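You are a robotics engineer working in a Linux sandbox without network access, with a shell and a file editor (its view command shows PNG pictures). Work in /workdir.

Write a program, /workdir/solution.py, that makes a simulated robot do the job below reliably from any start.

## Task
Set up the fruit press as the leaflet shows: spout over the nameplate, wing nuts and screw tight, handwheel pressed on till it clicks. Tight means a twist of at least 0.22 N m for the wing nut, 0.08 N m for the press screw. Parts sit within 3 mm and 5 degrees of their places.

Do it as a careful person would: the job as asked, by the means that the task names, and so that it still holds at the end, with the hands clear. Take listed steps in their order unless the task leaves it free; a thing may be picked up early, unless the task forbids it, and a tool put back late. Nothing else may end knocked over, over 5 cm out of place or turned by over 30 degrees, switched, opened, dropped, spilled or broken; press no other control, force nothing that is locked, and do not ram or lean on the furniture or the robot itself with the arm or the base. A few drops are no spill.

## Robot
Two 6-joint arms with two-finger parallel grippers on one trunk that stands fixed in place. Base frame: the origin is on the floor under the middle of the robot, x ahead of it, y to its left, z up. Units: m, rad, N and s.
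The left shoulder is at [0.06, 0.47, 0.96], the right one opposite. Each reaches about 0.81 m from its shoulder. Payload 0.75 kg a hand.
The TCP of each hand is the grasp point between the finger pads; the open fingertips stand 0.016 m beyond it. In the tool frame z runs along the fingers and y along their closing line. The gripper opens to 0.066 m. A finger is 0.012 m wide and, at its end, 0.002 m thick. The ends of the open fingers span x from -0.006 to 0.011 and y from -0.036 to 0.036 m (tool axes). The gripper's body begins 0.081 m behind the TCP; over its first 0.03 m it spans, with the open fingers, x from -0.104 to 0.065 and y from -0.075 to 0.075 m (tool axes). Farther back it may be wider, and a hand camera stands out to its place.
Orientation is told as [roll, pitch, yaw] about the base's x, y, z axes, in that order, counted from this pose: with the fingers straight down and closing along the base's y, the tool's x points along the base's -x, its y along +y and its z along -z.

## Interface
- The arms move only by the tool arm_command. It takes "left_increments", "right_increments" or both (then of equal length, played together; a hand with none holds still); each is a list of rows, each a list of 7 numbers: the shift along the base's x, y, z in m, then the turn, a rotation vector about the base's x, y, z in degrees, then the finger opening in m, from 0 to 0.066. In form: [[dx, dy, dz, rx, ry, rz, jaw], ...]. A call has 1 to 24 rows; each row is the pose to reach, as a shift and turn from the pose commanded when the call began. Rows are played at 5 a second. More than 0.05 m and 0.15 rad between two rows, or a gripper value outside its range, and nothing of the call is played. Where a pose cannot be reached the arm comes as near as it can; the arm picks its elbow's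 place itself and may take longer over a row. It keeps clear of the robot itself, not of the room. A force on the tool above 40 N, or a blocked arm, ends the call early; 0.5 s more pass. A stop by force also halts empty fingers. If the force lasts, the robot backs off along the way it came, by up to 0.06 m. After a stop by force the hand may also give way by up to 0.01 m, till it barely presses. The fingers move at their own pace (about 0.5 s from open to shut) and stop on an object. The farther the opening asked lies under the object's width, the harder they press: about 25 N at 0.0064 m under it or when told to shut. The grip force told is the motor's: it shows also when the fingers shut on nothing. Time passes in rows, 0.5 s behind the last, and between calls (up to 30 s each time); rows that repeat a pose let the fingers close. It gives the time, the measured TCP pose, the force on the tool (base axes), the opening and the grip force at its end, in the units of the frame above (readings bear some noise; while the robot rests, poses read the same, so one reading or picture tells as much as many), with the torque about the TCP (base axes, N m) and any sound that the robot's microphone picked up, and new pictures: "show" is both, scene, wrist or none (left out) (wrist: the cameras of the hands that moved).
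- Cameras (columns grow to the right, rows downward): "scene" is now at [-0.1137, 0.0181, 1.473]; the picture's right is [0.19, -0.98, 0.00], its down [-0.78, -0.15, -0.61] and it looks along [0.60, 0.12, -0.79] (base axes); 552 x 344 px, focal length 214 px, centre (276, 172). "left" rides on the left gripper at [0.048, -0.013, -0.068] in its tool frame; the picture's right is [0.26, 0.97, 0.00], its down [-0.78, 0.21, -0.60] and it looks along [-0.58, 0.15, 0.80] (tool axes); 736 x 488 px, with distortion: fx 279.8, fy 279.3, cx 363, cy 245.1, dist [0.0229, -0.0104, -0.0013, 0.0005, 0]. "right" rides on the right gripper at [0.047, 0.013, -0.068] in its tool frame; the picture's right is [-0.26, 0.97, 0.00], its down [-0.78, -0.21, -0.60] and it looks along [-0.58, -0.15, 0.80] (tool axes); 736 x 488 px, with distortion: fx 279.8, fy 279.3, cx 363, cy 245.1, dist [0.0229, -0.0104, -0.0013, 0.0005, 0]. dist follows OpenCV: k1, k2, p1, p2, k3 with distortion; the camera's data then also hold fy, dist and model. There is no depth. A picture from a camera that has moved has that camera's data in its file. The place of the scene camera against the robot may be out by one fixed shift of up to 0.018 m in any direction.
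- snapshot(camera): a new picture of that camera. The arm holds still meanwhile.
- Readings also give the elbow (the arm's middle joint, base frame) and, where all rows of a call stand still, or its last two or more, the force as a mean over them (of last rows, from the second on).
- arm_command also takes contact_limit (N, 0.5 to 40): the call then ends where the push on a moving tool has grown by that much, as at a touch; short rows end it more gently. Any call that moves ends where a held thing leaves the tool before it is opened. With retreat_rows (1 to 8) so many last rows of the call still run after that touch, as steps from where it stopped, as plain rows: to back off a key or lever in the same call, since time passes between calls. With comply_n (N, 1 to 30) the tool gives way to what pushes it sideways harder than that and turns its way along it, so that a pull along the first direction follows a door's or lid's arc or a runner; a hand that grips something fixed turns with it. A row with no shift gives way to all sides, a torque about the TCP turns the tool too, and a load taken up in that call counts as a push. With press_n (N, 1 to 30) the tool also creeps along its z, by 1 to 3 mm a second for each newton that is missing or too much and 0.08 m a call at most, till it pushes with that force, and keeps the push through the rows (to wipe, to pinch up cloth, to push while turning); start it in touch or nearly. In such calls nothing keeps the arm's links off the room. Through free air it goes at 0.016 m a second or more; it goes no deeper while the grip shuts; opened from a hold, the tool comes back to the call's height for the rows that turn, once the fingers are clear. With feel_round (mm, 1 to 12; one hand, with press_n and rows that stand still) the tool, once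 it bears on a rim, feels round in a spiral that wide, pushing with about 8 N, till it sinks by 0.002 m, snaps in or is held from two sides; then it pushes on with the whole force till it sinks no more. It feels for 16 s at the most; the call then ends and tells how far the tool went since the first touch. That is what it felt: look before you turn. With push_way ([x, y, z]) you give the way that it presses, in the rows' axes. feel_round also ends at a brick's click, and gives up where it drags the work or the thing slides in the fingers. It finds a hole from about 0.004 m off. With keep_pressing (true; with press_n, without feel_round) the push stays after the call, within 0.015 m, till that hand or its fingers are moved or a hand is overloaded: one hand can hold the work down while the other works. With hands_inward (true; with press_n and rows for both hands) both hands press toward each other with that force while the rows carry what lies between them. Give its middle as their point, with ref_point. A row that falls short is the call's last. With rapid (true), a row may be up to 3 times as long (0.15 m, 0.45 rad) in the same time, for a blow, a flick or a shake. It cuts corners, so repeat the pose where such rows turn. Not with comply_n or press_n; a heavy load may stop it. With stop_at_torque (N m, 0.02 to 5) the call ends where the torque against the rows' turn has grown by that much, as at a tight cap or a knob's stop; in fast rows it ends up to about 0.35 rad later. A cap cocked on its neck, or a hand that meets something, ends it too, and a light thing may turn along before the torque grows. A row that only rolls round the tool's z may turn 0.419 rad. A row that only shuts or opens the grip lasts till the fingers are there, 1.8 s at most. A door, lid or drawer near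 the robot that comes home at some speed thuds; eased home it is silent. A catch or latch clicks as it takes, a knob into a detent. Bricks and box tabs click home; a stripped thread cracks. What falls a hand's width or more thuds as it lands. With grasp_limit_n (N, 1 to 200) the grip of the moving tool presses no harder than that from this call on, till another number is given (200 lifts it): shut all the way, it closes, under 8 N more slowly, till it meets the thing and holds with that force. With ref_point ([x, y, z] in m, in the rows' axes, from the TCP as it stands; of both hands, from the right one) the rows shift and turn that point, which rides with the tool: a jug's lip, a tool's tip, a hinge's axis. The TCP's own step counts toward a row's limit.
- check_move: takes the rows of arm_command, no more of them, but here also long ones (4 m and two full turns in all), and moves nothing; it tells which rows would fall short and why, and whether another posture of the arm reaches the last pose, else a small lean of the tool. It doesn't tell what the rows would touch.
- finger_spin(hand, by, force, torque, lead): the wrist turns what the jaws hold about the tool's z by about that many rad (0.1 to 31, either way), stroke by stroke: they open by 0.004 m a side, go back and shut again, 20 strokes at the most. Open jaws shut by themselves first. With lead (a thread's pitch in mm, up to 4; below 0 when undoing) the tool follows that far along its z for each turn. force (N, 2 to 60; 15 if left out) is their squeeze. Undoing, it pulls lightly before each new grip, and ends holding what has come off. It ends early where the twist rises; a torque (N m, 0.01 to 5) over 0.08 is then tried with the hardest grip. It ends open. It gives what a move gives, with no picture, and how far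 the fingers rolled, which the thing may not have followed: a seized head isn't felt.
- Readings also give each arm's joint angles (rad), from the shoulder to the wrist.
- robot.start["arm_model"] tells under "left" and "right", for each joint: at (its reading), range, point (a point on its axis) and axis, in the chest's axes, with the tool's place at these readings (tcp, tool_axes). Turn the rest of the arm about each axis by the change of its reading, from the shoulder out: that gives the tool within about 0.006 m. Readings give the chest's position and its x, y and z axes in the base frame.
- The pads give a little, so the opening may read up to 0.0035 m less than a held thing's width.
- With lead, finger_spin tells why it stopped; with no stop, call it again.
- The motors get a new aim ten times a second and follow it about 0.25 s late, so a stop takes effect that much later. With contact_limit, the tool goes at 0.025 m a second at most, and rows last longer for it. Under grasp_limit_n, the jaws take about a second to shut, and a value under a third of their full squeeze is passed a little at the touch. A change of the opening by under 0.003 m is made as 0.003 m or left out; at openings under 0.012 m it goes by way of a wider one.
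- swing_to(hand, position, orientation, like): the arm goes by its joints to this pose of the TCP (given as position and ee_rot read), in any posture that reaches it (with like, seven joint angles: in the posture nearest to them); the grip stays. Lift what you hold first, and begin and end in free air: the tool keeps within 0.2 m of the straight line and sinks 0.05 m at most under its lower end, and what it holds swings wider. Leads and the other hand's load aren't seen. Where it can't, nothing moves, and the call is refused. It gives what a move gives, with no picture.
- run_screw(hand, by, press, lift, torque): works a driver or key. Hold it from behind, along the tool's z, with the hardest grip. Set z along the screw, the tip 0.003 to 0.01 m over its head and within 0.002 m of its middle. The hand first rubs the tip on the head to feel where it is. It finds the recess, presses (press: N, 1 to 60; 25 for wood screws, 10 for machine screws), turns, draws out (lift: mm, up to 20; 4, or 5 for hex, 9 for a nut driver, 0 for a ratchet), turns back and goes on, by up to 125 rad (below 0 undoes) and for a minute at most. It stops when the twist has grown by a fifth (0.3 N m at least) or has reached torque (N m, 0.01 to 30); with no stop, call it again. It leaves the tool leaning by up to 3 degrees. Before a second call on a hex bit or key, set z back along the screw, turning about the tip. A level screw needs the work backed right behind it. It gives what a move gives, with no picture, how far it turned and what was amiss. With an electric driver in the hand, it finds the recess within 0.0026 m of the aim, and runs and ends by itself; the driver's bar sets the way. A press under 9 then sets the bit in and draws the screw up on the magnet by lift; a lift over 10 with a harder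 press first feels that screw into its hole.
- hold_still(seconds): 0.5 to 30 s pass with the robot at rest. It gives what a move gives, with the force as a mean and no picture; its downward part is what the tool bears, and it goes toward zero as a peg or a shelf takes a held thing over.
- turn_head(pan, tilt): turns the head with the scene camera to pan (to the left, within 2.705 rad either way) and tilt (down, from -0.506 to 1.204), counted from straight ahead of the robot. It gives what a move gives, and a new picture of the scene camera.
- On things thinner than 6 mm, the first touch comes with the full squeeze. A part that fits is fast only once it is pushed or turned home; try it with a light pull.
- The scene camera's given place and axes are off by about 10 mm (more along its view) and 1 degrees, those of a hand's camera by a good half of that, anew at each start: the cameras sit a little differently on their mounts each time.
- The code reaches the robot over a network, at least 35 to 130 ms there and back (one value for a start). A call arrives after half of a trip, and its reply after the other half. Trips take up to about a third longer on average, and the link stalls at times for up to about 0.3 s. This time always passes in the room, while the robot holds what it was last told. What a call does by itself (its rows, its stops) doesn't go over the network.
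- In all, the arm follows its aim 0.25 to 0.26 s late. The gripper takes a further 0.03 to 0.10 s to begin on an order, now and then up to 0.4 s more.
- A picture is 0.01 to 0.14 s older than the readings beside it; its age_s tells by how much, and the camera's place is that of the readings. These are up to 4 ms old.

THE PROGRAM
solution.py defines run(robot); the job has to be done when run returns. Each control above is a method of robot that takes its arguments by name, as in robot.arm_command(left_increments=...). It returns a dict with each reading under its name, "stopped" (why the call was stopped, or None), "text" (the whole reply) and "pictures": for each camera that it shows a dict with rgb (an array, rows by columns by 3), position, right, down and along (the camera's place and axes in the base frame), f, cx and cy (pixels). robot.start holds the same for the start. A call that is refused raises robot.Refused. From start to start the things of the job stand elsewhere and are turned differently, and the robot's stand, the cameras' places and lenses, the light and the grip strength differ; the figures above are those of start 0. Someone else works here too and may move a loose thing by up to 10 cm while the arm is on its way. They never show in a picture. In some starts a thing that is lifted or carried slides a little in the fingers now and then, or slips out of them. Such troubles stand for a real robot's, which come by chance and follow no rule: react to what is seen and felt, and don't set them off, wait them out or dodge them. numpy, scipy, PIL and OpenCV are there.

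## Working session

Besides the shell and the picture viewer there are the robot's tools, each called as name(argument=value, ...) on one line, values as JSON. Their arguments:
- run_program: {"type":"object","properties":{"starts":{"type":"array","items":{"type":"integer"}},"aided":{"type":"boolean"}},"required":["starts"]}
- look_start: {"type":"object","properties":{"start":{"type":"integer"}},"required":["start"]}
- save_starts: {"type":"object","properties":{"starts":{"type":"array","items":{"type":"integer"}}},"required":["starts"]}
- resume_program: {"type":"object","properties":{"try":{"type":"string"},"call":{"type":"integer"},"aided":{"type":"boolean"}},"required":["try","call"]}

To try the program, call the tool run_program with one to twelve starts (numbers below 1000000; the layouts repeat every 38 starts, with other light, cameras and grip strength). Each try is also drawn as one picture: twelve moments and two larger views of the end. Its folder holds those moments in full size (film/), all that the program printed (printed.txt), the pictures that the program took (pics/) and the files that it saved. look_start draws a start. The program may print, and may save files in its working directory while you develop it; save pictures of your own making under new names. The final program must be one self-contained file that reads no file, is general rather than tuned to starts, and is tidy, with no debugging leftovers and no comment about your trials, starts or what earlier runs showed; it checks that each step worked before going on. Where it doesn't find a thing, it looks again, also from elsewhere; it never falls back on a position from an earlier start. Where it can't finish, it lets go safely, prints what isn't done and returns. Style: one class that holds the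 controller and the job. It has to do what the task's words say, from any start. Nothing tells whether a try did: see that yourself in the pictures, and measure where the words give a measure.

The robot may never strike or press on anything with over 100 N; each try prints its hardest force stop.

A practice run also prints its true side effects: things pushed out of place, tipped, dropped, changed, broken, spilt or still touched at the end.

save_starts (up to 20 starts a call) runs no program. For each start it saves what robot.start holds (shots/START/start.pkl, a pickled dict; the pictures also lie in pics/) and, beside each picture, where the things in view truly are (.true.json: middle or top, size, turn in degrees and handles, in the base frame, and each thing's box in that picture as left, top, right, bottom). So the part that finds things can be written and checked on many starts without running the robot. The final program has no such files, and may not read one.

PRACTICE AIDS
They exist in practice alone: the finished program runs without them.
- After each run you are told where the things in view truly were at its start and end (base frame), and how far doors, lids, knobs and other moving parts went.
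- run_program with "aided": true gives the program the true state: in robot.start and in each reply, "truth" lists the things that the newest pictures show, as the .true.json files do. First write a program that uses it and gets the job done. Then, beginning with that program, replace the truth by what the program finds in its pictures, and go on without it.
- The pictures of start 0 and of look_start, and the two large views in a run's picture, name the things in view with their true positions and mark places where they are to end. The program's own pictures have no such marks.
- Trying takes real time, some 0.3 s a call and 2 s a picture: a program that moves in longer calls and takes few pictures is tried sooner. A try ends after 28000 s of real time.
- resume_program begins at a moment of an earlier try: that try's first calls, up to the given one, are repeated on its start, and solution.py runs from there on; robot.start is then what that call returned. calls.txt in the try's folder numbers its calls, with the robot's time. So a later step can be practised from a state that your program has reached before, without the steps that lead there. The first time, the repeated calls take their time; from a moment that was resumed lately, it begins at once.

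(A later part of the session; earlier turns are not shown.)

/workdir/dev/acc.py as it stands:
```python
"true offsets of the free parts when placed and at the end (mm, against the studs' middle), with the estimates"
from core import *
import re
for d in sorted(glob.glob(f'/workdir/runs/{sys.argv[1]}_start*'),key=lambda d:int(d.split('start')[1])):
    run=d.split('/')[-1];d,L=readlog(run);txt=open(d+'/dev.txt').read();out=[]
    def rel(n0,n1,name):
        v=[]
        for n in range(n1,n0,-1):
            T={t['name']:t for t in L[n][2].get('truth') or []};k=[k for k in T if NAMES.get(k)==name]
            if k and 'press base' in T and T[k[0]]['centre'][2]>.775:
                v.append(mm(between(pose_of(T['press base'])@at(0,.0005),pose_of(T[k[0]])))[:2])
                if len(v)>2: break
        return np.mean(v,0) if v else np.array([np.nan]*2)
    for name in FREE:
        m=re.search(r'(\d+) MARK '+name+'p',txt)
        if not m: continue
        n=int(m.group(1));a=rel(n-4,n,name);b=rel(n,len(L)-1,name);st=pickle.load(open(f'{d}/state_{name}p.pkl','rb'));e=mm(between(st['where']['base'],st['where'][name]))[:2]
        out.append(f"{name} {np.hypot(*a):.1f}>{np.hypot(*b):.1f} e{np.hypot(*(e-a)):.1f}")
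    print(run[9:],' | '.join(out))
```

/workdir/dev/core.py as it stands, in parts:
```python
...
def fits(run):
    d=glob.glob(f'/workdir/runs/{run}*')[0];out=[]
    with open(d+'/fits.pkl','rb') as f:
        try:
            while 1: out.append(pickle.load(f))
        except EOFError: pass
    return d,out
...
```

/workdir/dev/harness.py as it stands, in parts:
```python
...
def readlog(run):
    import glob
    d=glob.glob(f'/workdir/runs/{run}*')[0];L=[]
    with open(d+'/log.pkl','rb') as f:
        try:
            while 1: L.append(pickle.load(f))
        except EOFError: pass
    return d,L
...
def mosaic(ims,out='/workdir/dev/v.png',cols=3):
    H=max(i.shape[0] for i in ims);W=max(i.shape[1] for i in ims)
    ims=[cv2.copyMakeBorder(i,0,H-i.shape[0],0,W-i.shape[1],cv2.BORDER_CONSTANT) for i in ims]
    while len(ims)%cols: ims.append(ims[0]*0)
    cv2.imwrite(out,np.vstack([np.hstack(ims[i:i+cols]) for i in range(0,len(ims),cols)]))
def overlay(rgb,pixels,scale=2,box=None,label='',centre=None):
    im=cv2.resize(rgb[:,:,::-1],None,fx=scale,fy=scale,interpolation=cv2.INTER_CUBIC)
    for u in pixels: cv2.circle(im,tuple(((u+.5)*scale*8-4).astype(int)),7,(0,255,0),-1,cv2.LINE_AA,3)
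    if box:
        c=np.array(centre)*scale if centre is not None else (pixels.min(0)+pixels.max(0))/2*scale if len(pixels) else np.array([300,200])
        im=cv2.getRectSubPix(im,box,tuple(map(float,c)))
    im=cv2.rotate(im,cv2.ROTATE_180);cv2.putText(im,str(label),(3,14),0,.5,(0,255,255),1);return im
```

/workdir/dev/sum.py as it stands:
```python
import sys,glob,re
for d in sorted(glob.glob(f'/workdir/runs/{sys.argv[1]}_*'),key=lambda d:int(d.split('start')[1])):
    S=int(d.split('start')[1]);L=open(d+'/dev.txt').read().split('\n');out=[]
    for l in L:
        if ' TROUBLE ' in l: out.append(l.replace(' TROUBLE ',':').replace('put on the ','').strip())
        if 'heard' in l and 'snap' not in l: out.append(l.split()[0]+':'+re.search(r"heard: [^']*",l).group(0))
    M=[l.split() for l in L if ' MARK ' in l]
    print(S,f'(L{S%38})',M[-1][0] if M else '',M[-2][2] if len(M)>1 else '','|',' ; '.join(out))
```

run_program(starts=[257,258,259,260,261,262,263,264,265,283,286,289], aided=true)

```text
start 257: the program ran to its end; ended at 1574 s after 994 calls; force stops 0; side effects: none; picture: runs/042_start257/film.png
truly, at the start (base frame, m): press base middle [0.568, -0.079, 0.833], turned -93.0 degrees; juice pan middle [0.548, 0.244, 0.752], turned -167.0 degrees; slatted basket middle [0.599, -0.322, 0.775], turned -105.0 degrees; apple pulp bag middle [0.74, -0.415, 0.77], turned -36.0 degrees; pressing plate middle [0.483, 0.417, 0.763], turned 88.0 degrees; thrust block middle [0.369, 0.296, 0.753], turned 30.0 degrees; press beam middle [0.384, -0.085, 0.752], turned 69.0 degrees; wing nut middle [0.467, 0.086, 0.75], turned 173.0 degrees; press screw middle [0.385, -0.266, 0.751], turned -99.0 degrees; handwheel middle [0.402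, -0.418, 0.75], turned -28.0 degrees; screw holder middle [0.496, -0.325, 0.765], turned -90.0 degrees
truly, at the end (base frame, m): press base middle [0.391, -0.055, 0.833], turned -95.0 degrees; juice pan middle [0.376, -0.053, 0.782], turned -96.0 degrees; slatted basket middle [0.392, -0.054, 0.809], turned -61.0 degrees; apple pulp bag middle [0.39, -0.055, 0.804], turned 108.0 degrees; pressing plate middle [0.391, -0.055, 0.839], turned -113.0 degrees; thrust block middle [0.39, -0.055, 0.865], turned 70.0 degrees; press beam middle [0.39, -0.055, 0.902], turned 85.0 degrees; wing nut middle [0.399, 0.045, 0.916], turned 89.0 degrees; wing nut middle [0.382, -0.155, 0.916], turned 15.0 degrees; press screw middle [0.391, -0.055, 0.913], turned 108.0 degrees; handwheel middle [0.391, -0.055, 0.944], turned 11.0 degrees; screw holder middle [0.496, -0.325, 0.765], turned -90.0 degrees
The fruit press is set up.

start 258: the program ran to its end; ended at 1541 s after 959 calls; force stops 0; side effects: none; picture: runs/042_start258/film.png
truly, at the start (base frame, m): press base middle [0.553, 0.021, 0.833], turned -88.0 degrees; juice pan middle [0.592, 0.275, 0.752], turned -91.0 degrees; slatted basket middle [0.556, -0.245, 0.775], turned -177.0 degrees; apple pulp bag middle [0.603, -0.374, 0.77], turned -109.0 degrees; pressing plate middle [0.546, 0.445, 0.763], turned 122.0 degrees; thrust block middle [0.414, 0.303, 0.753], turned -46.0 degrees; press beam middle [0.363, 0.025, 0.752], turned 68.0 degrees; wing nut middle [0.319, 0.2, 0.75], turned 100.0 degrees; wing nut middle [0.317, -0.307, 0.75], turned -135.0 degrees; press screw middle [0.635, -0.153, 0.751], turned 90.0 degrees; handwheel middle [0.348, -0.409, 0.75], turned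 -29.0 degrees; screw holder middle [0.446, -0.275, 0.765], turned -90.0 degrees
truly, at the end (base frame, m): press base middle [0.383, -0.041, 0.833], turned -90.0 degrees; juice pan middle [0.367, -0.041, 0.782], turned -90.0 degrees; slatted basket middle [0.384, -0.042, 0.809], turned -135.0 degrees; pressing plate middle [0.383, -0.042, 0.839], turned 48.0 degrees; thrust block middle [0.383, -0.041, 0.865], turned -108.0 degrees; press beam middle [0.384, -0.042, 0.902], turned -90.0 degrees; wing nut middle [0.383, 0.059, 0.916], turned 112.0 degrees; wing nut middle [0.383, -0.141, 0.916], turned -166.0 degrees; handwheel middle [0.384, -0.042, 0.944], turned 0.0 degrees; screw holder middle [0.446, -0.275, 0.765], turned -90.0 degrees
draw the base within reach: there is no way to carry the screw
put on the bag: the arm was stopped on its way
The fruit press is set up.

start 259: the program ran to its end; ended at 1476 s after 960 calls; force stops 0; side effects: none; picture: runs/042_start259/film.png
truly, at the start (base frame, m): press base middle [0.534, -0.059, 0.833], turned 90.0 degrees; juice pan middle [0.557, 0.225, 0.752], turned -155.0 degrees; slatted basket middle [0.558, -0.32, 0.775], turned -113.0 degrees; apple pulp bag middle [0.591, -0.47, 0.77], turned 64.0 degrees; pressing plate middle [0.365, 0.378, 0.763], turned 81.0 degrees; thrust block middle [0.397, 0.244, 0.753], turned 85.0 degrees; press beam middle [0.338, -0.093, 0.752], turned -84.0 degrees; wing nut middle [0.337, 0.152, 0.75], turned 96.0 degrees; wing nut middle [0.358, -0.309, 0.75], turned -154.0 degrees; press screw middle [0.419, -0.235, 0.751], turned -155.0 degrees; handwheel middle [0.465, -0.489, 0.75], turned -163.0 degrees; screw holder middle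 [0.446, -0.325, 0.765], turned -90.0 degrees
truly, at the end (base frame, m): press base middle [0.386, -0.056, 0.833], turned 84.0 degrees; juice pan middle [0.4, -0.06, 0.782], turned 80.0 degrees; slatted basket middle [0.386, -0.056, 0.809], turned -80.0 degrees; apple pulp bag middle [0.386, -0.057, 0.804], turned 86.0 degrees; pressing plate middle [0.386, -0.057, 0.839], turned -124.0 degrees; thrust block middle [0.386, -0.057, 0.865], turned 122.0 degrees; press beam middle [0.386, -0.056, 0.902], turned -96.0 degrees; wing nut middle [0.397, 0.043, 0.916], turned -65.0 degrees; wing nut middle [0.374, -0.156, 0.916], turned -159.0 degrees; press screw middle [0.386, -0.056, 0.913], turned -157.0 degrees; handwheel middle [0.386, -0.056, 0.944], turned -112.0 degrees; screw holder middle [0.446, -0.325, 0.765], turned -90.0 degrees
The fruit press is set up.

start 260: the program ran to its end; ended at 1404 s after 841 calls; force stops 0; side effects: none; picture: runs/042_start260/film.png
truly, at the start (base frame, m): press base middle [0.486, -0.018, 0.833], turned -146.0 degrees; juice pan middle [0.517, 0.256, 0.752], turned -126.0 degrees; slatted basket middle [0.54, -0.305, 0.775], turned 73.0 degrees; apple pulp bag middle [0.548, -0.446, 0.77], turned -42.0 degrees; pressing plate middle [0.312, 0.347, 0.763], turned 74.0 degrees; thrust block middle [0.352, 0.218, 0.753], turned 9.0 degrees; press beam middle [0.266, 0.02, 0.752], turned 109.0 degrees; wing nut middle [0.408, 0.421, 0.75], turned -129.0 degrees; wing nut middle [0.322, -0.251, 0.75], turned 173.0 degrees; press screw middle [0.317, -0.349, 0.751], turned 68.0 degrees; handwheel middle [0.434, -0.442, 0.75], turned -125.0 degrees; screw holder middle [0.396, -0.325,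 0.765], turned -90.0 degrees; juice pitcher middle [0.802, -0.471, 0.815], turned -70.0 degrees
truly, at the end (base frame, m): press base middle [0.376, -0.05, 0.833], turned -92.0 degrees; juice pan middle [0.361, -0.049, 0.782], turned -92.0 degrees; slatted basket middle [0.376, -0.05, 0.809], turned 115.0 degrees; pressing plate middle [0.376, -0.049, 0.839], turned -94.0 degrees; thrust block middle [0.376, -0.05, 0.865], turned -57.0 degrees; press beam middle [0.377, -0.051, 0.902], turned -92.0 degrees; wing nut middle [0.38, 0.05, 0.916], turned 71.0 degrees; wing nut middle [0.372, -0.15, 0.916], turned 159.0 degrees; handwheel middle [0.377, -0.051, 0.944], turned -65.0 degrees; screw holder middle [0.396, -0.325, 0.765], turned -90.0 degrees
The fruit press is set up.

start 261: the program ran to its end; ended at 1408 s after 855 calls; force stops 0; side effects: none; picture: runs/042_start261/film.png
truly, at the start (base frame, m): press base middle [0.501, -0.027, 0.833], turned 81.0 degrees; juice pan middle [0.507, 0.261, 0.752], turned 171.0 degrees; slatted basket middle [0.644, -0.374, 0.775], turned 123.0 degrees; apple pulp bag middle [0.655, -0.508, 0.77], turned 173.0 degrees; pressing plate middle [0.483, 0.431, 0.763], turned -32.0 degrees; thrust block middle [0.368, 0.3, 0.753], turned -66.0 degrees; press beam middle [0.319, -0.042, 0.752], turned -94.0 degrees; wing nut middle [0.346, 0.219, 0.75], turned -32.0 degrees; wing nut middle [0.559, -0.229, 0.75], turned 81.0 degrees; press screw middle [0.358, -0.462, 0.751], turned -171.0 degrees; handwheel middle [0.325, -0.321, 0.75], turned 154.0 degrees; screw holder middle [0.446, -0.325, 0.765], turned -90.0 degrees
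truly, at the end (base frame, m): press base middle [0.391, -0.054, 0.833], turned 92.0 degrees; juice pan middle [0.406, -0.054, 0.782], turned 92.0 degrees; slatted basket middle [0.391, -0.054, 0.809], turned -130.0 degrees; apple pulp bag middle [0.391, -0.054, 0.804], turned -149.0 degrees; pressing plate middle [0.39, -0.054, 0.839], turned 134.0 degrees; thrust block middle [0.391, -0.055, 0.865], turned -153.0 degrees; press beam middle [0.39, -0.055, 0.902], turned 93.0 degrees; wing nut middle [0.387, 0.046, 0.916], turned -88.0 degrees; press screw middle [0.39, -0.055, 0.913], turned -147.0 degrees; handwheel middle [0.39, -0.055, 0.944], turned -177.0 degrees; screw holder middle [0.446, -0.325, 0.765], turned -90.0 degrees
The fruit press is set up.

start 262: the program ran to its end; ended at 1351 s after 887 calls; force stops 0; side effects: none; picture: runs/042_start262/film.png
truly, at the start (base frame, m): press base middle [0.48, 0.065, 0.833], turned -83.0 degrees; juice pan middle [0.518, 0.337, 0.752], turned -98.0 degrees; slatted basket middle [0.625, -0.308, 0.775], turned 2.0 degrees; apple pulp bag middle [0.355, -0.187, 0.77], turned 159.0 degrees; pressing plate middle [0.526, 0.498, 0.763], turned -104.0 degrees; thrust block middle [0.321, 0.34, 0.753], turned 144.0 degrees; press beam middle [0.328, 0.142, 0.752], turned -87.0 degrees; wing nut middle [0.352, 0.424, 0.75], turned 161.0 degrees; wing nut middle [0.611, -0.116, 0.75], turned 11.0 degrees; press screw middle [0.322, -0.053, 0.751], turned -103.0 degrees; handwheel middle [0.505, -0.335, 0.75], turned -51.0 degrees; screw holder middle [0.446, -0.225, 0.765], turned -90.0 degrees
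truly, at the end (base frame, m): press base middle [0.364, 0.027, 0.833], turned -93.0 degrees; juice pan middle [0.35, 0.028, 0.782], turned -93.0 degrees; slatted basket middle [0.364, 0.029, 0.809], turned 72.0 degrees; pressing plate middle [0.364, 0.028, 0.839], turned -155.0 degrees; thrust block middle [0.364, 0.027, 0.865], turned 124.0 degrees; press beam middle [0.364, 0.026, 0.902], turned -94.0 degrees; wing nut middle [0.37, 0.127, 0.916], turned 105.0 degrees; wing nut middle [0.358, -0.072, 0.916], turned 147.0 degrees; press screw middle [0.364, 0.026, 0.913], turned 180.0 degrees; handwheel middle [0.364, 0.026, 0.944], turned -37.0 degrees; screw holder middle [0.446, -0.225, 0.765], turned -90.0 degrees
The fruit press is set up.

start 263: the program ran to its end; ended at 1461 s after 957 calls; force stops 0; side effects: none; picture: runs/042_start263/film.png
truly, at the start (base frame, m): press base middle [0.508, 0.02, 0.833], turned -95.0 degrees; juice pan middle [0.584, 0.268, 0.752], turned 174.0 degrees; slatted basket middle [0.6, -0.239, 0.775], turned 174.0 degrees; apple pulp bag middle [0.526, -0.389, 0.77], turned -43.0 degrees; pressing plate middle [0.331, 0.412, 0.763], turned -179.0 degrees; thrust block middle [0.48, 0.487, 0.753], turned -103.0 degrees; press beam middle [0.35, 0.077, 0.752], turned -109.0 degrees; wing nut middle [0.405, 0.319, 0.75], turned -82.0 degrees; wing nut middle [0.417, -0.399, 0.75], turned 26.0 degrees; press screw middle [0.309, -0.362, 0.751], turned 172.0 degrees; handwheel middle [0.355, -0.196, 0.75], turned -166.0 degrees; screw holder middle [0.446, -0.275, 0.765], turned -90.0 degrees
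truly, at the end (base frame, m): press base middle [0.349, 0.024, 0.833], turned -93.0 degrees; juice pan middle [0.334, 0.024, 0.782], turned -93.0 degrees; slatted basket middle [0.35, 0.024, 0.809], turned -131.0 degrees; pressing plate middle [0.35, 0.024, 0.839], turned 125.0 degrees; thrust block middle [0.35, 0.024, 0.865], turned 146.0 degrees; press beam middle [0.349, 0.023, 0.902], turned -93.0 degrees; wing nut middle [0.354, 0.124, 0.916], turned -60.0 degrees; wing nut middle [0.344, -0.076, 0.916], turned 42.0 degrees; press screw middle [0.349, 0.023, 0.913], turned -125.0 degrees; handwheel middle [0.349, 0.023, 0.944], turned -174.0 degrees; screw holder middle [0.446, -0.275, 0.765], turned -90.0 degrees
put on the wheel: the arm was stopped on its way
The fruit press is set up.

start 264: the program ran to its end; ended at 1512 s after 937 calls; force stops 0; side effects: none; picture: runs/042_start264/film.png
truly, at the start (base frame, m): press base middle [0.507, 0.048, 0.833], turned 65.0 degrees; juice pan middle [0.516, 0.388, 0.752], turned -74.0 degrees; slatted basket middle [0.621, -0.203, 0.775], turned 160.0 degrees; apple pulp bag middle [0.531, -0.336, 0.77], turned -2.0 degrees; pressing plate middle [0.341, 0.344, 0.763], turned 50.0 degrees; thrust block middle [0.301, 0.109, 0.753], turned 143.0 degrees; press beam middle [0.37, -0.152, 0.752], turned -5.0 degrees; wing nut middle [0.249, 0.288, 0.75], turned -62.0 degrees; wing nut middle [0.269, -0.203, 0.75], turned 177.0 degrees; press screw middle [0.294, 0.027, 0.751], turned 132.0 degrees; handwheel middle [0.354, -0.388, 0.75], turned 148.0 degrees; screw holder middle [0.396, -0.225, 0.765], turned -90.0 degrees; fruit press leaflet middle [0.774, 0.139, 0.873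], turned -96.0 degrees
truly, at the end (base frame, m): press base middle [0.417, -0.054, 0.833], turned 88.0 degrees; juice pan middle [0.432, -0.054, 0.782], turned 88.0 degrees; slatted basket middle [0.417, -0.054, 0.809], turned -82.0 degrees; apple pulp bag middle [0.416, -0.053, 0.804], turned 11.0 degrees; pressing plate middle [0.417, -0.054, 0.839], turned -133.0 degrees; thrust block middle [0.417, -0.053, 0.865], turned 127.0 degrees; press beam middle [0.418, -0.054, 0.902], turned -92.0 degrees; wing nut middle [0.421, 0.046, 0.916], turned -164.0 degrees; wing nut middle [0.413, -0.154, 0.916], turned -151.0 degrees; press screw middle [0.418, -0.054, 0.913], turned -121.0 degrees; handwheel middle [0.418, -0.054, 0.944], turned -94.0 degrees; screw holder middle [0.396, -0.225, 0.765], turned -90.0 degrees
The fruit press is set up.

start 265: the program ran to its end; ended at 1515 s after 974 calls; force stops 0; side effects: none; picture: runs/042_start265/film.png
truly, at the start (base frame, m): press base middle [0.479, 0.042, 0.833], turned 170.0 degrees; juice pan middle [0.536, 0.332, 0.752], turned -166.0 degrees; slatted basket middle [0.537, -0.163, 0.775], turned -84.0 degrees; apple pulp bag middle [0.303, -0.141, 0.77], turned 170.0 degrees; pressing plate middle [0.306, 0.508, 0.763], turned 38.0 degrees; thrust block middle [0.293, 0.274, 0.753], turned -29.0 degrees; press beam middle [0.277, 0.073, 0.752], turned -75.0 degrees; wing nut middle [0.367, 0.315, 0.75], turned 159.0 degrees; wing nut middle [0.405, -0.326, 0.75], turned 60.0 degrees; press screw middle [0.604, -0.288, 0.751], turned -55.0 degrees; handwheel middle [0.421, -0.156, 0.75], turned 87.0 degrees; screw holder middle [0.396, -0.225, 0.765], turned -90.0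 degrees
truly, at the end (base frame, m): press base middle [0.351, 0.048, 0.833], turned 118.0 degrees; juice pan middle [0.364, 0.055, 0.782], turned 118.0 degrees; slatted basket middle [0.352, 0.049, 0.809], turned 19.0 degrees; pressing plate middle [0.352, 0.049, 0.839], turned -27.0 degrees; thrust block middle [0.352, 0.049, 0.865], turned -48.0 degrees; press beam middle [0.352, 0.048, 0.902], turned -62.0 degrees; wing nut middle [0.304, 0.137, 0.916], turned 116.0 degrees; wing nut middle [0.399, -0.04, 0.916], turned 31.0 degrees; press screw middle [0.352, 0.048, 0.913], turned 179.0 degrees; handwheel middle [0.352, 0.048, 0.944], turned -35.0 degrees; screw holder middle [0.396, -0.225, 0.765], turned -90.0 degrees
The fruit press is set up.

start 283: the program ran to its end; ended at 2112 s after 1245 calls; force stops 0; side effects: none; picture: runs/042_start283/film.png
truly, at the start (base frame, m): press base middle [0.445, 0.145, 0.833], turned -78.0 degrees; juice pan middle [0.489, 0.413, 0.752], turned -107.0 degrees; slatted basket middle [0.485, -0.072, 0.775], turned -83.0 degrees; apple pulp bag middle [0.447, -0.361, 0.77], turned -2.0 degrees; pressing plate middle [0.506, 0.576, 0.763], turned 15.0 degrees; thrust block middle [0.333, 0.392, 0.753], turned 38.0 degrees; press beam middle [0.294, 0.085, 0.752], turned 86.0 degrees; wing nut middle [0.255, 0.252, 0.75], turned 110.0 degrees; wing nut middle [0.583, -0.179, 0.75], turned -48.0 degrees; press screw middle [0.599, 0.041, 0.751], turned -153.0 degrees; handwheel middle [0.356, -0.276, 0.75], turned 5.0 degrees; screw holder middle [0.396, -0.175, 0.765], turned -90.0 degrees; fruit press leaflet middle [0.76, 0.112, 0.873], turned -93.0 degrees
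truly, at the end (base frame, m): press base middle [0.333, 0.045, 0.833], turned -88.0 degrees; juice pan middle [0.32, 0.044, 0.782], turned -87.0 degrees; slatted basket middle [0.335, 0.045, 0.809], turned 12.0 degrees; apple pulp bag middle [0.334, 0.044, 0.804], turned 33.0 degrees; pressing plate middle [0.335, 0.045, 0.839], turned -60.0 degrees; thrust block middle [0.335, 0.045, 0.865], turned -2.0 degrees; press beam middle [0.334, 0.044, 0.902], turned -88.0 degrees; wing nut middle [0.329, 0.145, 0.916], turned -70.0 degrees; wing nut middle [0.338, -0.055, 0.916], turned 48.0 degrees; press screw middle [0.334, 0.044, 0.913], turned 84.0 degrees; handwheel middle [0.353, -0.027, 0.92], turned 162.0 degrees; screw holder middle [0.396, -0.175, 0.765], turned -90.0 degrees
put on the bag: the hand was stopped
put on the beam: the hand was stopped
put on the wheel: the arm was stopped on its way
put on the wheel: the wheel does not go into its place
put on the wheel: the wheel is not held as it should be
put on the wheel: the hand was stopped
put on the wheel: the wheel does not go into its place
put on the wheel: the wheel is not held as it should be
withdraw: the hand was stopped
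Not done: put on the wheel; press the handwheel home

start 286: the program ran to its end; ended at 1526 s after 945 calls; force stops 0; side effects: none; picture: runs/042_start286/film.png
truly, at the start (base frame, m): press base middle [0.55, 0.028, 0.833], turned -116.0 degrees; juice pan middle [0.542, 0.321, 0.752], turned -95.0 degrees; slatted basket middle [0.612, -0.301, 0.775], turned 164.0 degrees; apple pulp bag middle [0.675, -0.441, 0.77], turned 145.0 degrees; pressing plate middle [0.391, 0.425, 0.763], turned 91.0 degrees; thrust block middle [0.363, 0.319, 0.753], turned -109.0 degrees; press beam middle [0.337, 0.07, 0.752], turned -94.0 degrees; wing nut middle [0.321, 0.236, 0.75], turned -89.0 degrees; wing nut middle [0.368, -0.121, 0.75], turned -138.0 degrees; press screw middle [0.37, -0.189, 0.751], turned -178.0 degrees; handwheel middle [0.432, -0.389, 0.75], turned -15.0 degrees; screw holder middle [0.446, -0.275, 0.765], turned -90.0 degrees
truly, at the end (base frame, m): press base middle [0.347, 0.061, 0.833], turned -93.0 degrees; juice pan middle [0.332, 0.062, 0.782], turned -93.0 degrees; slatted basket middle [0.347, 0.062, 0.809], turned -128.0 degrees; pressing plate middle [0.347, 0.061, 0.839], turned 42.0 degrees; thrust block middle [0.347, 0.061, 0.865], turned -128.0 degrees; press beam middle [0.347, 0.061, 0.902], turned -93.0 degrees; wing nut middle [0.353, 0.161, 0.916], turned 118.0 degrees; wing nut middle [0.341, -0.038, 0.916], turned -139.0 degrees; press screw middle [0.347, 0.061, 0.913], turned 120.0 degrees; handwheel middle [0.347, 0.061, 0.944], turned -110.0 degrees; screw holder middle [0.446, -0.275, 0.765], turned -90.0 degrees
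The fruit press is set up.

start 289: the program ran to its end; ended at 1638 s after 1046 calls; force stops 0; side effects: none; picture: runs/042_start289/film.png
truly, at the start (base frame, m): press base middle [0.622, -0.06, 0.833], turned -88.0 degrees; juice pan middle [0.663, 0.231, 0.752], turned -18.0 degrees; slatted basket middle [0.694, -0.288, 0.775], turned -14.0 degrees; apple pulp bag middle [0.692, -0.479, 0.77], turned 38.0 degrees; pressing plate middle [0.457, 0.339, 0.763], turned -63.0 degrees; thrust block middle [0.523, 0.168, 0.753], turned 85.0 degrees; press beam middle [0.49, -0.07, 0.752], turned -96.0 degrees; wing nut middle [0.408, -0.137, 0.75], turned 32.0 degrees; wing nut middle [0.413, -0.188, 0.75], turned 165.0 degrees; press screw middle [0.444, -0.405, 0.751], turned 105.0 degrees; handwheel middle [0.475, -0.267, 0.75], turned -131.0 degrees; screw holder middle [0.546, -0.375, 0.765], turned -90.0 degrees
truly, at the end (base frame, m): press base middle [0.418, -0.05, 0.833], turned -90.0 degrees; juice pan middle [0.403, -0.05, 0.782], turned -90.0 degrees; slatted basket middle [0.418, -0.048, 0.809], turned -1.0 degrees; apple pulp bag middle [0.419, -0.051, 0.804], turned 68.0 degrees; pressing plate middle [0.419, -0.049, 0.839], turned 94.0 degrees; thrust block middle [0.419, -0.05, 0.865], turned 57.0 degrees; press beam middle [0.418, -0.05, 0.902], turned -90.0 degrees; wing nut middle [0.418, -0.15, 0.916], turned 33.0 degrees; wing nut middle [0.418, 0.05, 0.916], turned 59.0 degrees; handwheel middle [0.418, -0.05, 0.944], turned -115.0 degrees; screw holder middle [0.546, -0.375, 0.765], turned -90.0 degrees
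The fruit press is set up.
```

```bash
cd /workdir/dev; python3 acc.py 042; python3 sum.py 042 | cut -c1-220 | head -60
```

```text
257 pan 1.5>0.7 e1.2 | basket 1.2>1.2 e0.9 | bag 1.5>1.5 e1.3 | plate 0.5>0.5 e0.6 | block 1.8>1.5 e0.9
258 pan 1.5>1.5 e0.9 | basket 1.1>1.1 e0.6 | bag 0.5>1.1 e0.9 | plate 0.5>1.1 e0.5 | block 1.1>0.5 e0.6
259 pan 1.7>1.5 e0.7 | basket 0.5>0.5 e0.7 | bag 0.5>1.2 e1.1 | plate 1.5>1.2 e1.2 | block 1.5>1.2 e1.6
260 pan 1.7>0.7 e1.5 | basket 0.5>0.5 e0.9 | bag 1.5>0.5 e0.1 | plate 1.8>1.1 e0.7 | block 1.5>0.5 e1.2
261 pan 0.7>0.7 e0.7 | basket 1.1>0.5 e0.9 | bag 1.1>0.5 e0.8 | plate 1.1>0.5 e0.9 | block 1.1>1.1 e0.3
262 pan 0.6>0.6 e0.8 | basket 2.1>2.1 e1.1 | bag 2.5>1.2 e1.3 | plate 1.2>1.2 e1.0 | block 0.5>0.5 e0.5
263 pan 1.7>0.9 e1.0 | basket 0.5>0.5 e1.1 | bag 1.1>1.1 e0.4 | plate 1.1>0.5 e0.4 | block 0.5>0.5 e1.3
264 pan 0.5>0.7 e0.0 | basket 0.5>0.5 e0.9 | bag 1.1>1.1 e1.5 | plate 0.5>0.5 e0.5 | block 1.1>1.1 e0.9
265 pan 0.7>0.3 e0.3 | basket 1.5>1.9 e1.4 | bag 0.5>0.5 e1.0 | plate 0.9>1.9 e0.8 | block 0.5>1.9 e0.8
283 pan 1.3>1.5 e0.9 | basket 0.5>1.5 e1.0 | bag 1.5>1.1 e0.9 | plate 0.5>1.5 e1.0 | block 0.5>1.5 e1.5
286 pan 0.5>0.5 e0.7 | basket 1.2>1.2 e0.9 | bag 1.8>1.8 e0.7 | plate 0.5>0.5 e0.5 | block 1.5>0.5 e1.0
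289 pan 0.5>0.5 e0.5 | basket 0.5>2.1 e0.6 | bag 1.5>1.1 e0.9 | plate 1.1>1.1 e0.7 | block 1.1>0.5 e0.4
257 (L29) 994 homep | 
258 (L30) 959 homep | 71:draw the base within reach there is no way to carry the screw ; 240:bag the arm was stopped on its way
259 (L31) 960 homep | 
260 (L32) 841 homep | 
261 (L33) 855 homep | 
262 (L34) 887 homep | 
263 (L35) 957 homep | 889:heard: thud ; 889:wheel the arm was stopped on its way
264 (L36) 937 homep | 
265 (L37) 974 homep | 
283 (L17) 1245 screwt | 241:bag the hand was stopped ; 378:beam the hand was stopped ; 1014:heard: thud ; 1014:wheel the arm was stopped on its way ; 1058:wheel the wheel does not go into its place ; 1108:wheel the wheel
286 (L20) 945 homep | 
289 (L23) 1046 homep | 
```

```bash
cd /workdir/runs/042_start283; awk '/MARK screwt/{f=1} f' dev.txt | cut -c1-210 | head -170
```

```text
994 MARK screwt 1596.0 [([1.0, 1.0, 172.0], 0.913, 0)]
994 PLAN wheel right last 0.71 lean 12.0 drawback 0.0 0.3 s
998 sight right wheel 0.01 128 0.2 False [0. 0. 0.]
998 search right wheel 1.44 [ 0.26  -0.26   0.739] False
1000 sight right base 0.71 34 0.9 True [0.2 0.6 0.5]
1000 sight right pan 0.62 21 1.4 False [0. 0. 0.]
1000 sight right holder 0.92 106 2.2 True [-0.5 -1.  -0.6]
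1000 search right wheel 0.85 [ 0.261 -0.262  0.74 ] False
1002 sight right base 0.81 208 1.2 True [ 0.7 -0.5  0.6]
1002 sight right pan 0.68 162 0.6 True [-0.  -0.  -0.1]
1002 sight right basket 0.81 112 0.5 True [ 0.3 -0.1 -0.3]
1002 sight right plate 0.87 18 0.3 True [-0.3 -0.  -0.1]
1002 sight right block 0.84 24 0.4 True [ 0.2 -0.1 -0.3]
1002 sight right beam 0.67 132 0.3 False [0. 0. 0.]
1002 sight right holder 0.91 106 1.2 True [-0.6  0.1 -0.3]
1002 sight right nut1 0.63 22 0.1 False [0. 0. 0.]
1002 sight right nut2 0.72 68 0.3 True [ 0.  -0.   0.2]
1002 sight right screw 0.64 99 0.7 False [0. 0. 0.]
1002 search right wheel 1.85 [ 0.261 -0.261  0.74 ] False
1002 PLAN wheel right last 0.74 lean 12.0 drawback 0.0 0.4 s
1004 sight right wheel 0.97 128 0.7 True [-0.1  0.8 -0.3]
1006 sight right wheel 0.96 128 0.6 True [-0.1  0.2 -0.3]
1007 settle True 1 [ 0.3  0.9  9.6  0.4 -0.1  0.1] -> [-0.6  0.6 -0.4  0.2  0.3  0.3]
1010 descend 3 [ 0.9  0.4 -0.3 -0.  -0.  -0.3] [0.8 0.4 1.1]
1010 settle True 0 [ 0.9  0.4 -0.3 -0.  -0.  -0.3] -> [ 0.9  0.4 -0.3 -0.  -0.  -0.3]
1013 hold wheel 0.9 121 [ 0.4  0.   0.2  0.7 -0.1 -0. ] w 0.0536
1014 STOP ['heard: thud', 'stopped in row 9 (right hand): the held thing left the tool; the commanded pose is now the measured one']
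1014 TROUBLE put on the wheel the arm was stopped on its way
1021 sight left base 0.87 217 1.0 True [ 0.4 -0.7 -0.6]
1024 sight right base 0.86 149 0.5 True [ 0.4 -0.1 -0.3]
1024 sight right pan 0.97 31 0.2 True [-0.1 -0.1 -0.1]
1024 sight right basket 0.61 18 0.1 False [0. 0. 0.]
1024 sight right beam 0.85 84 0.6 True [-0.2  0.4  0.2]
1024 sight right holder 0.81 106 1.0 True [-0.1  0.3 -0.3]
1024 sight right nut2 0.79 66 0.3 True [ 0.1 -0.1 -0.2]
1024 sight right screw 0.78 87 1.0 True [-0.8 -0.1 -0.3]
1024 search right wheel 1.87 [ 0.432 -0.387  0.74 ] False
1024 PLAN wheel right last 0.69 lean 12.0 drawback 0.0 0.3 s
1026 sight right wheel 0.98 128 0.8 True [-0.   0.5 -0.7]
1028 sight right wheel 0.98 128 0.6 True [-0.1  0.1 -0.4]
1029 settle True 1 [ 0.5 -1.1  8.9  0.2  0.1  0.1] -> [ 0.3  0.   0.1  0.1  0.1 -0. ]
1033 descend 4 [ 0.5  0.7 -0.5 -0.  -0.1  0.1] [1.2 0.7 2.5]
1033 settle True 0 [ 0.5  0.7 -0.5 -0.  -0.1  0.1] -> [ 0.5  0.7 -0.5 -0.  -0.1  0.1]
1036 hold wheel 0.86 120 [ 0.1 -0.2  0.2 -0.9  0.4  0. ] w 0.0536
1038 hold wheel 0.74 121 [ 0.2  0.3  0.2  0.7 -0.7  0. ] w 0.0536
1038 sight right base 0.89 48 0.9 True [ 0.3 -0.5  0.6]
1038 sight right beam 0.95 40 1.0 True [-0.6 -0.7  0.4]
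1038 sight right screw 0.96 24 0.7 True [-0.3 -0.3  0.1]
1039 descend 1 [-1.  -1.4 -5.4 -0.6  0.3  0.4] [-2.6 -3.7 -1.4]
1040 hold wheel 0.81 121 [ 0.1  0.1 -0.2  0.  -0.1  0. ] w 0.0536
1040 sight right base 0.91 49 0.6 True [ 0.1 -0.1  0.3]
1040 sight right beam 0.9 22 0.5 True [ 0.  -0.  -0.1]
1041 descend 1 [-0.7  0.1 -0.9 -0.3  0.2  0.3] [0.4 1.5 0.4]
1044 settle True 3 [-0.7  0.1 -0.9 -0.3  0.2  0.3] -> [-0.1 -0.4 -0.7 -0.4  0.2 -0.2]
1047 descend 3 [ 0.   0.5  9.1  0.7 -0.4  0.4] [-0.3 -2.4  8.7]
1048 hold wheel 0.81 121 [-0.2 -0.1  0.2 -0.1  0.2 -0. ] w 0.0536
1050 hold wheel 0.8 120 [-0.2 -0.1  0.6 -0.1  0.5 -0. ] w 0.0533
1050 sight right base 0.78 41 0.1 True [ 0.1 -0.2  0.1]
1050 sight right beam 0.78 21 0.7 False [0. 0. 0.]
1051 descend 1 [-0.8  1.7  8.9  0.4 -0.2  0.8] [-4.6 -9.2 17.6]
1052 hold wheel 0.8 120 [-0.2  0.   0.2 -0.1  0.2  0. ] w 0.0533
1054 hold wheel 0.85 120 [ 0.1  0.2  0.9  0.7 -2.  -0. ] w 0.0533
1054 sight right base 0.84 35 0.2 True [-0.3 -0.  -0. ]
1054 sight right beam 0.88 23 0.4 True [-0.1 -0.1  0. ]
1055 descend 1 [-2.1  3.   8.7  0.7  0.2 -0.4] [-1.8 -3.5 16.5]
1056 hold wheel 0.79 120 [ 0.  -0.3  0.4 -0.6 -0.2 -0. ] w 0.0533
1058 hold wheel 0.81 120 [-0.3  0.1  2.2  0.2 -0.4 -0. ] w 0.0533
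1058 sight right base 0.8 35 0.2 True [-0.1 -0.2  0.1]
1058 sight right beam 0.94 22 0.3 True [ 0.1  0.  -0. ]
1058 TROUBLE put on the wheel the wheel does not go into its place
1062 hold wheel 0.81 120 [ 0.   0.   0.   0.1 -0.1  0. ] w 0.0533
1064 hold wheel 0.8 120 [-0.  -0.   0.  -0.2  0.1  0. ] w 0.0533
1067 descend 3 [ 0.2  0.2  0.4 -0.   0.  -0. ] [-2.2 -0.2  0.3]
1070 descend 3 [ 1.2  1.  15.2  0.2 -0.2  0.3] [-1.5  0.   7.3]
1074 sight right wheel 0.98 128 0.7 True [-0.5 -0.2 -0.8]
1077 sight left base 0.88 213 0.5 True [-0.1  0.4  0. ]
1077 PLAN wheel right last 0.89 lean 18.0 drawback 0.0 0.3 s
1080 sight right wheel 0.98 118 0.8 True [-0.6 -0.2 -0.8]
1082 sight right wheel 0.99 118 0.4 True [-0.1  0.1 -0.3]
1083 settle True 1 [ 1.4 -0.4  9.1  0.2 -0.1  0.2] -> [ 0.6 -0.4  0.   0.2 -0.   0.1]
1085 descend 2 [-1.9 -0.5  0.4  0.   0.5  0.3] [-0.8 -0.9  2.1]
1086 settle True 1 [-1.9 -0.5  0.4  0.   0.5  0.3] -> [0.6 0.4 0.8 0.  0.1 0.1]
1089 hold wheel 0.88 113 [ 0.3 -0.1 -0.6  0.4 -0.9  0.1] w 0.0551
1091 hold wheel 0.93 112 [-0.6  0.  -1.2  0.6  1.1  0.1] w 0.0551
1091 sight right base 0.73 63 0.7 True [-0.2  0.6  0.3]
1091 sight right beam 0.95 49 0.8 True [ 0.1 -0.7 -0.2]
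1091 sight right screw 0.55 26 0.6 False [0. 0. 0.]
1093 descend 2 [-0.1  0.3 -1.9 -0.3 -0.1  0.1] [4.7 6.6 0.2]
1094 hold wheel 0.94 112 [-0.1 -0.1  0.2 -0.3  1.  -0. ] w 0.0551
1094 sight right base 0.84 62 0.6 True [-0.3 -0.1  1.3]
1094 sight right beam 0.88 56 1.1 True [ 0.3  0.7 -0.1]
1094 sight right screw 0.65 26 0.6 True [ 0.  -0.7  0. ]
1097 descend 3 [-1.3  0.3  0.4  0.2  0.2 -0.1] [-2.1 -1.4 -1. ]
1098 settle True 1 [-1.3  0.3  0.4  0.2  0.2 -0.1] -> [-0.3 -0.4 -1.  -0.   0.3 -0.1]
1101 descend 3 [ 0.2  0.3  8.3  0.5 -0.2 -0.3] [-1.6 -4.   9.3]
1102 hold wheel 0.93 113 [ 0.1  0.1 -0.1  0.6 -0.6  0.1] w 0.0551
1104 hold wheel 0.85 114 [ 0.1  0.   1.9 -0.2 -0.1 -0. ] w 0.0547
1104 sight right base 0.83 69 0.6 True [-0.2  0.4  0.3]
1104 sight right beam 0.89 54 0.8 True [ 0.2  0.1 -0.1]
1105 descend 1 [ 1.7  1.5  7.7  0.8  0.  -0.4] [ 0.7 -2.2 17.4]
1106 hold wheel 0.88 114 [ 0.1 -0.   0.3 -0.1 -0.7 -0. ] w 0.0547
1107 STOP ['the right tool went since the first touch: [-0.0133, 0.0157, -0.0301]', 'stopped in row 2 (right hand): it sank and bears again, or is held from two sides; the commanded pose is now t']
1108 hold wheel 0.24 86 [0. 0. 0. 0. 0. 0.] w 0.0533
1108 TROUBLE put on the wheel the wheel is not held as it should be
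1112 hold wheel 0.21 113 [0. 0. 0. 0. 0. 0.] w 0.0533
1115 hold wheel 0.15 112 [0. 0. 0. 0. 0. 0.] w 0.0533
1118 descend 3 [-0.9  0.4 -1.2  0.   0.2  0.2] [-1.2  0.6  0.6]
1120 descend 2 [ 3.3  1.2 17.9  0.4 -0.9  0. ] [4.7 1.1 9. ]
1124 sight right wheel 1.0 128 3.6 True [21.2  6.1 -1. ]
1127 sight left base 0.85 212 0.4 True [ 0.3 -0.4 -0.1]
1127 PLAN wheel right last 0.89 lean 18.0 drawback 0.0 0.3 s
1130 sight right wheel 0.99 118 0.8 True [ 0.6 -0.1 -0.4]
1132 sight right wheel 0.98 118 1.0 True [ 0.6  0.4 -0.2]
1133 settle True 1 [-0.1  0.7  9.2  0.1 -0.4  0.5] -> [ 0.2  0.5  0.4  0.3  0.3 -0.1]
1136 descend 3 [-0.   0.6  0.6 -0.1  0.3 -0.1] [-3.8 -0.5  1.4]
1136 settle True 0 [-0.   0.6  0.6 -0.1  0.3 -0.1] -> [-0.   0.6  0.6 -0.1  0.3 -0.1]
1138 STOP ['stopped in row 4 (right hand): the held thing left the tool; the commanded pose is now the measured one']
1138 TROUBLE put on the wheel the hand was stopped
1145 sight left base 0.86 213 1.1 True [-0.  -0.3  0. ]
1148 sight right holder 1.0 63 0.9 True [-0.1 -0.7 -0.4]
1148 search right wheel 1.89 [ 0.455 -0.38   0.74 ] False
1148 PLAN wheel right last 0.88 lean 18.0 drawback 0.0 0.3 s
1150 sight right wheel 0.97 128 0.8 True [ 0.8  0.1 -0.6]
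1152 sight right wheel 0.93 128 0.7 True [ 0.4  0.2 -0.2]
1153 settle True 1 [ 0.1  1.6  8.   0.3 -0.1  0.2] -> [ 0.4  0.9  0.9  0.2 -0.2 -0.1]
1156 descend 3 [-0.   0.1  0.7  0.1 -0.1  0.3] [-1.  -0.3  1.2]
1156 settle True 0 [-0.   0.1  0.7  0.1 -0.1  0.3] -> [-0.   0.1  0.7  0.1 -0.1  0.3]
1159 hold wheel 0.85 124 [ 0.6 -0.1  0.5 -0.1 -0.  -0. ] w 0.0551
1161 hold wheel 0.74 124 [-0.1  0.1  0.1 -0.   0.   0. ] w 0.0551
1161 sight right base 0.81 75 0.8 True [-0.  -0.7  0.6]
1161 sight right beam 0.93 87 0.3 True [-0.1  0.1  0.2]
1161 sight right screw 0.97 35 0.6 True [-0.4  0.3  0.3]
1162 descend 1 [-2.  -0.2  0.7 -0.1  0.1  0.1] [3.2 7.  0.1]
1163 hold wheel 0.77 124 [ 0.1  0.1 -0.1  0.2 -0.3  0. ] w 0.0551
1163 sight right base 0.81 80 0.3 True [-0.   0.1  0.1]
1163 sight right beam 0.94 81 0.6 True [-0.   0.  -0.1]
1163 sight right screw 1.0 15 0.3 True [-0. -0. -0.]
1166 descend 3 [ 0.4  0.1 -0.6 -0.1  0.1  0.1] [ 1.7  2.6 -1.4]
1166 settle True 0 [ 0.4  0.1 -0.6 -0.1  0.1  0.1] -> [ 0.4  0.1 -0.6 -0.1  0.1  0.1]
1171 descend 5 [ 0.2  0.   9.7  0.7 -0.4 -0. ] [-0.1 -0.1  6.3]
1172 hold wheel 0.74 124 [-0.  -0.   0.1 -0.   0.1  0. ] w 0.0551
1174 hold wheel 0.83 124 [-0.1  0.1  1.2  0.1 -0.1  0. ] w 0.0551
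1174 sight right base 0.84 82 0.3 True [ 0.2 -0.  -0.2]
1174 sight right beam 0.91 69 0.4 True [-0.   0.1 -0. ]
1175 descend 1 [-0.   2.   9.   0.3 -0.2  1. ] [-3.6 -4.3 16.1]
1176 hold wheel 0.83 125 [-0.6 -0.   1.  -0.2  0.6  0. ] w 0.0551
1178 hold wheel 0.78 127 [-0.   0.1  1.4  0.8 -1.5 -0. ] w 0.0551
1178 sight right base 0.85 84 0.7 True [-0.3 -1.  -0.2]
1178 sight right beam 0.92 57 1.2 True [ 0.1 -0.   0.2]
1179 descend 1 [-1.1  2.9 10.1  1.2 -0.3 -0.4] [-0.7  1.1 11.9]
1180 hold wheel 0.83 127 [-0.2 -0.   0.2  0.   0.5 -0. ] w 0.0551
1182 hold wheel 0.79 128 [ 0.1  0.   0.2 -0.   0.4  0. ] w 0.0551
1182 sight right base 0.86 80 0.6 True [ 0.3  1.1 -0.1]
1182 sight right beam 0.91 70 1.0 True [ 0.  -0.   0.1]
1182 TROUBLE put on the wheel the wheel does not go into its place
1186 hold wheel 0.82 128 [ 0.2 -0.  -0.  -0.1 -0.3  0. ] w 0.0551
1188 hold wheel 0.83 128 [-0.1  0.   0.   0.1  0.3 -0. ] w 0.0551
1191 descend 3 [ 1.7  0.8  0.5  0.2 -0.1  0.3] [1.1 0.6 0. ]
1193 descend 2 [ 1.4  0.6 15.6 -0.1 -0.3  0.2] [-3.7 -1.6  8.9]
1197 sight right wheel 0.98 128 0.5 True [-0.2 -0.4 -0.6]
1200 sight left base 0.87 211 0.7 True [-0.3 -0.3 -0. ]
1200 PLAN wheel right last 0.9 lean 18.0 drawback 0.0 0.4 s
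1203 sight right wheel 0.95 128 0.2 True [ 0.  -0.1 -0.1]
1205 sight right wheel 0.95 128 0.4 True [ 0.  -0.1 -0.2]
1207 settle True 2 [ 3.1  1.9  8.8  0.4 -0.2  0. ] -> [-1.1  0.1 -0.5  0.2  0.3  0.1]
1210 descend 3 [ 0.1  1.1  0.7  0.1 -0.   0.5] [-1.9 -0.6  1.8]
1210 settle True 0 [ 0.1  1.1  0.7  0.1 -0.   0.5] -> [ 0.1  1.1  0.7  0.1 -0.   0.5]
1213 hold wheel 0.82 123 [ 0.1 -0.1  0.3  0.1  0.2 -0. ] w 0.0551
1216 hold wheel 0.86 124 [ 0.2  0.2 -0.3  0.7 -0.1 -0. ] w 0.0551
1216 sight right base 0.92 25 1.2 True [0.1 0.  1.4]
```

```bash
cd /workdir/dev; python3 - <<'E'
from core import *
d,L=readlog('042_start283')
for n in (1006,1024,1028,1074,1124,1148):
    print(n,[ {k:t[k] for k in ('centre','yaw','tilt')} for t in L[n][2].get('truth',[]) if t['name']=='handwheel'])
d,F=fits('042_start283');ims=[]
for n in (1004,1006,1024,1026,1028,1124):
    f=glob.glob(f'{d}/im{n:04d}_*.png')[0];px=[x[4] for x in F if x[0]==n and x[2]=='wheel']
    c=(px[0].min(0)+px[0].max(0))/2 if px else np.array([360,200])
    ims.append(overlay(cv2.imread(f)[:,:,::-1],np.zeros((0,2)),2.2,(480,420),str(n),c))
mosaic(ims)
E
```

```text
1006 [{'centre': [0.26, -0.259, 0.75], 'yaw': -1.0, 'tilt': 0}]
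1024 [{'centre': [0.431, -0.384, 0.75], 'yaw': 93.0, 'tilt': 180}]
1028 [{'centre': [0.431, -0.384, 0.75], 'yaw': 93.0, 'tilt': 180}]
1074 [{'centre': [0.432, -0.384, 0.75], 'yaw': 91.0, 'tilt': 180}]
1124 [{'centre': [0.458, -0.376, 0.75], 'yaw': 106.0, 'tilt': 180}]
1148 [{'centre': [0.454, -0.377, 0.75], 'yaw': 104.0, 'tilt': 180}]
```

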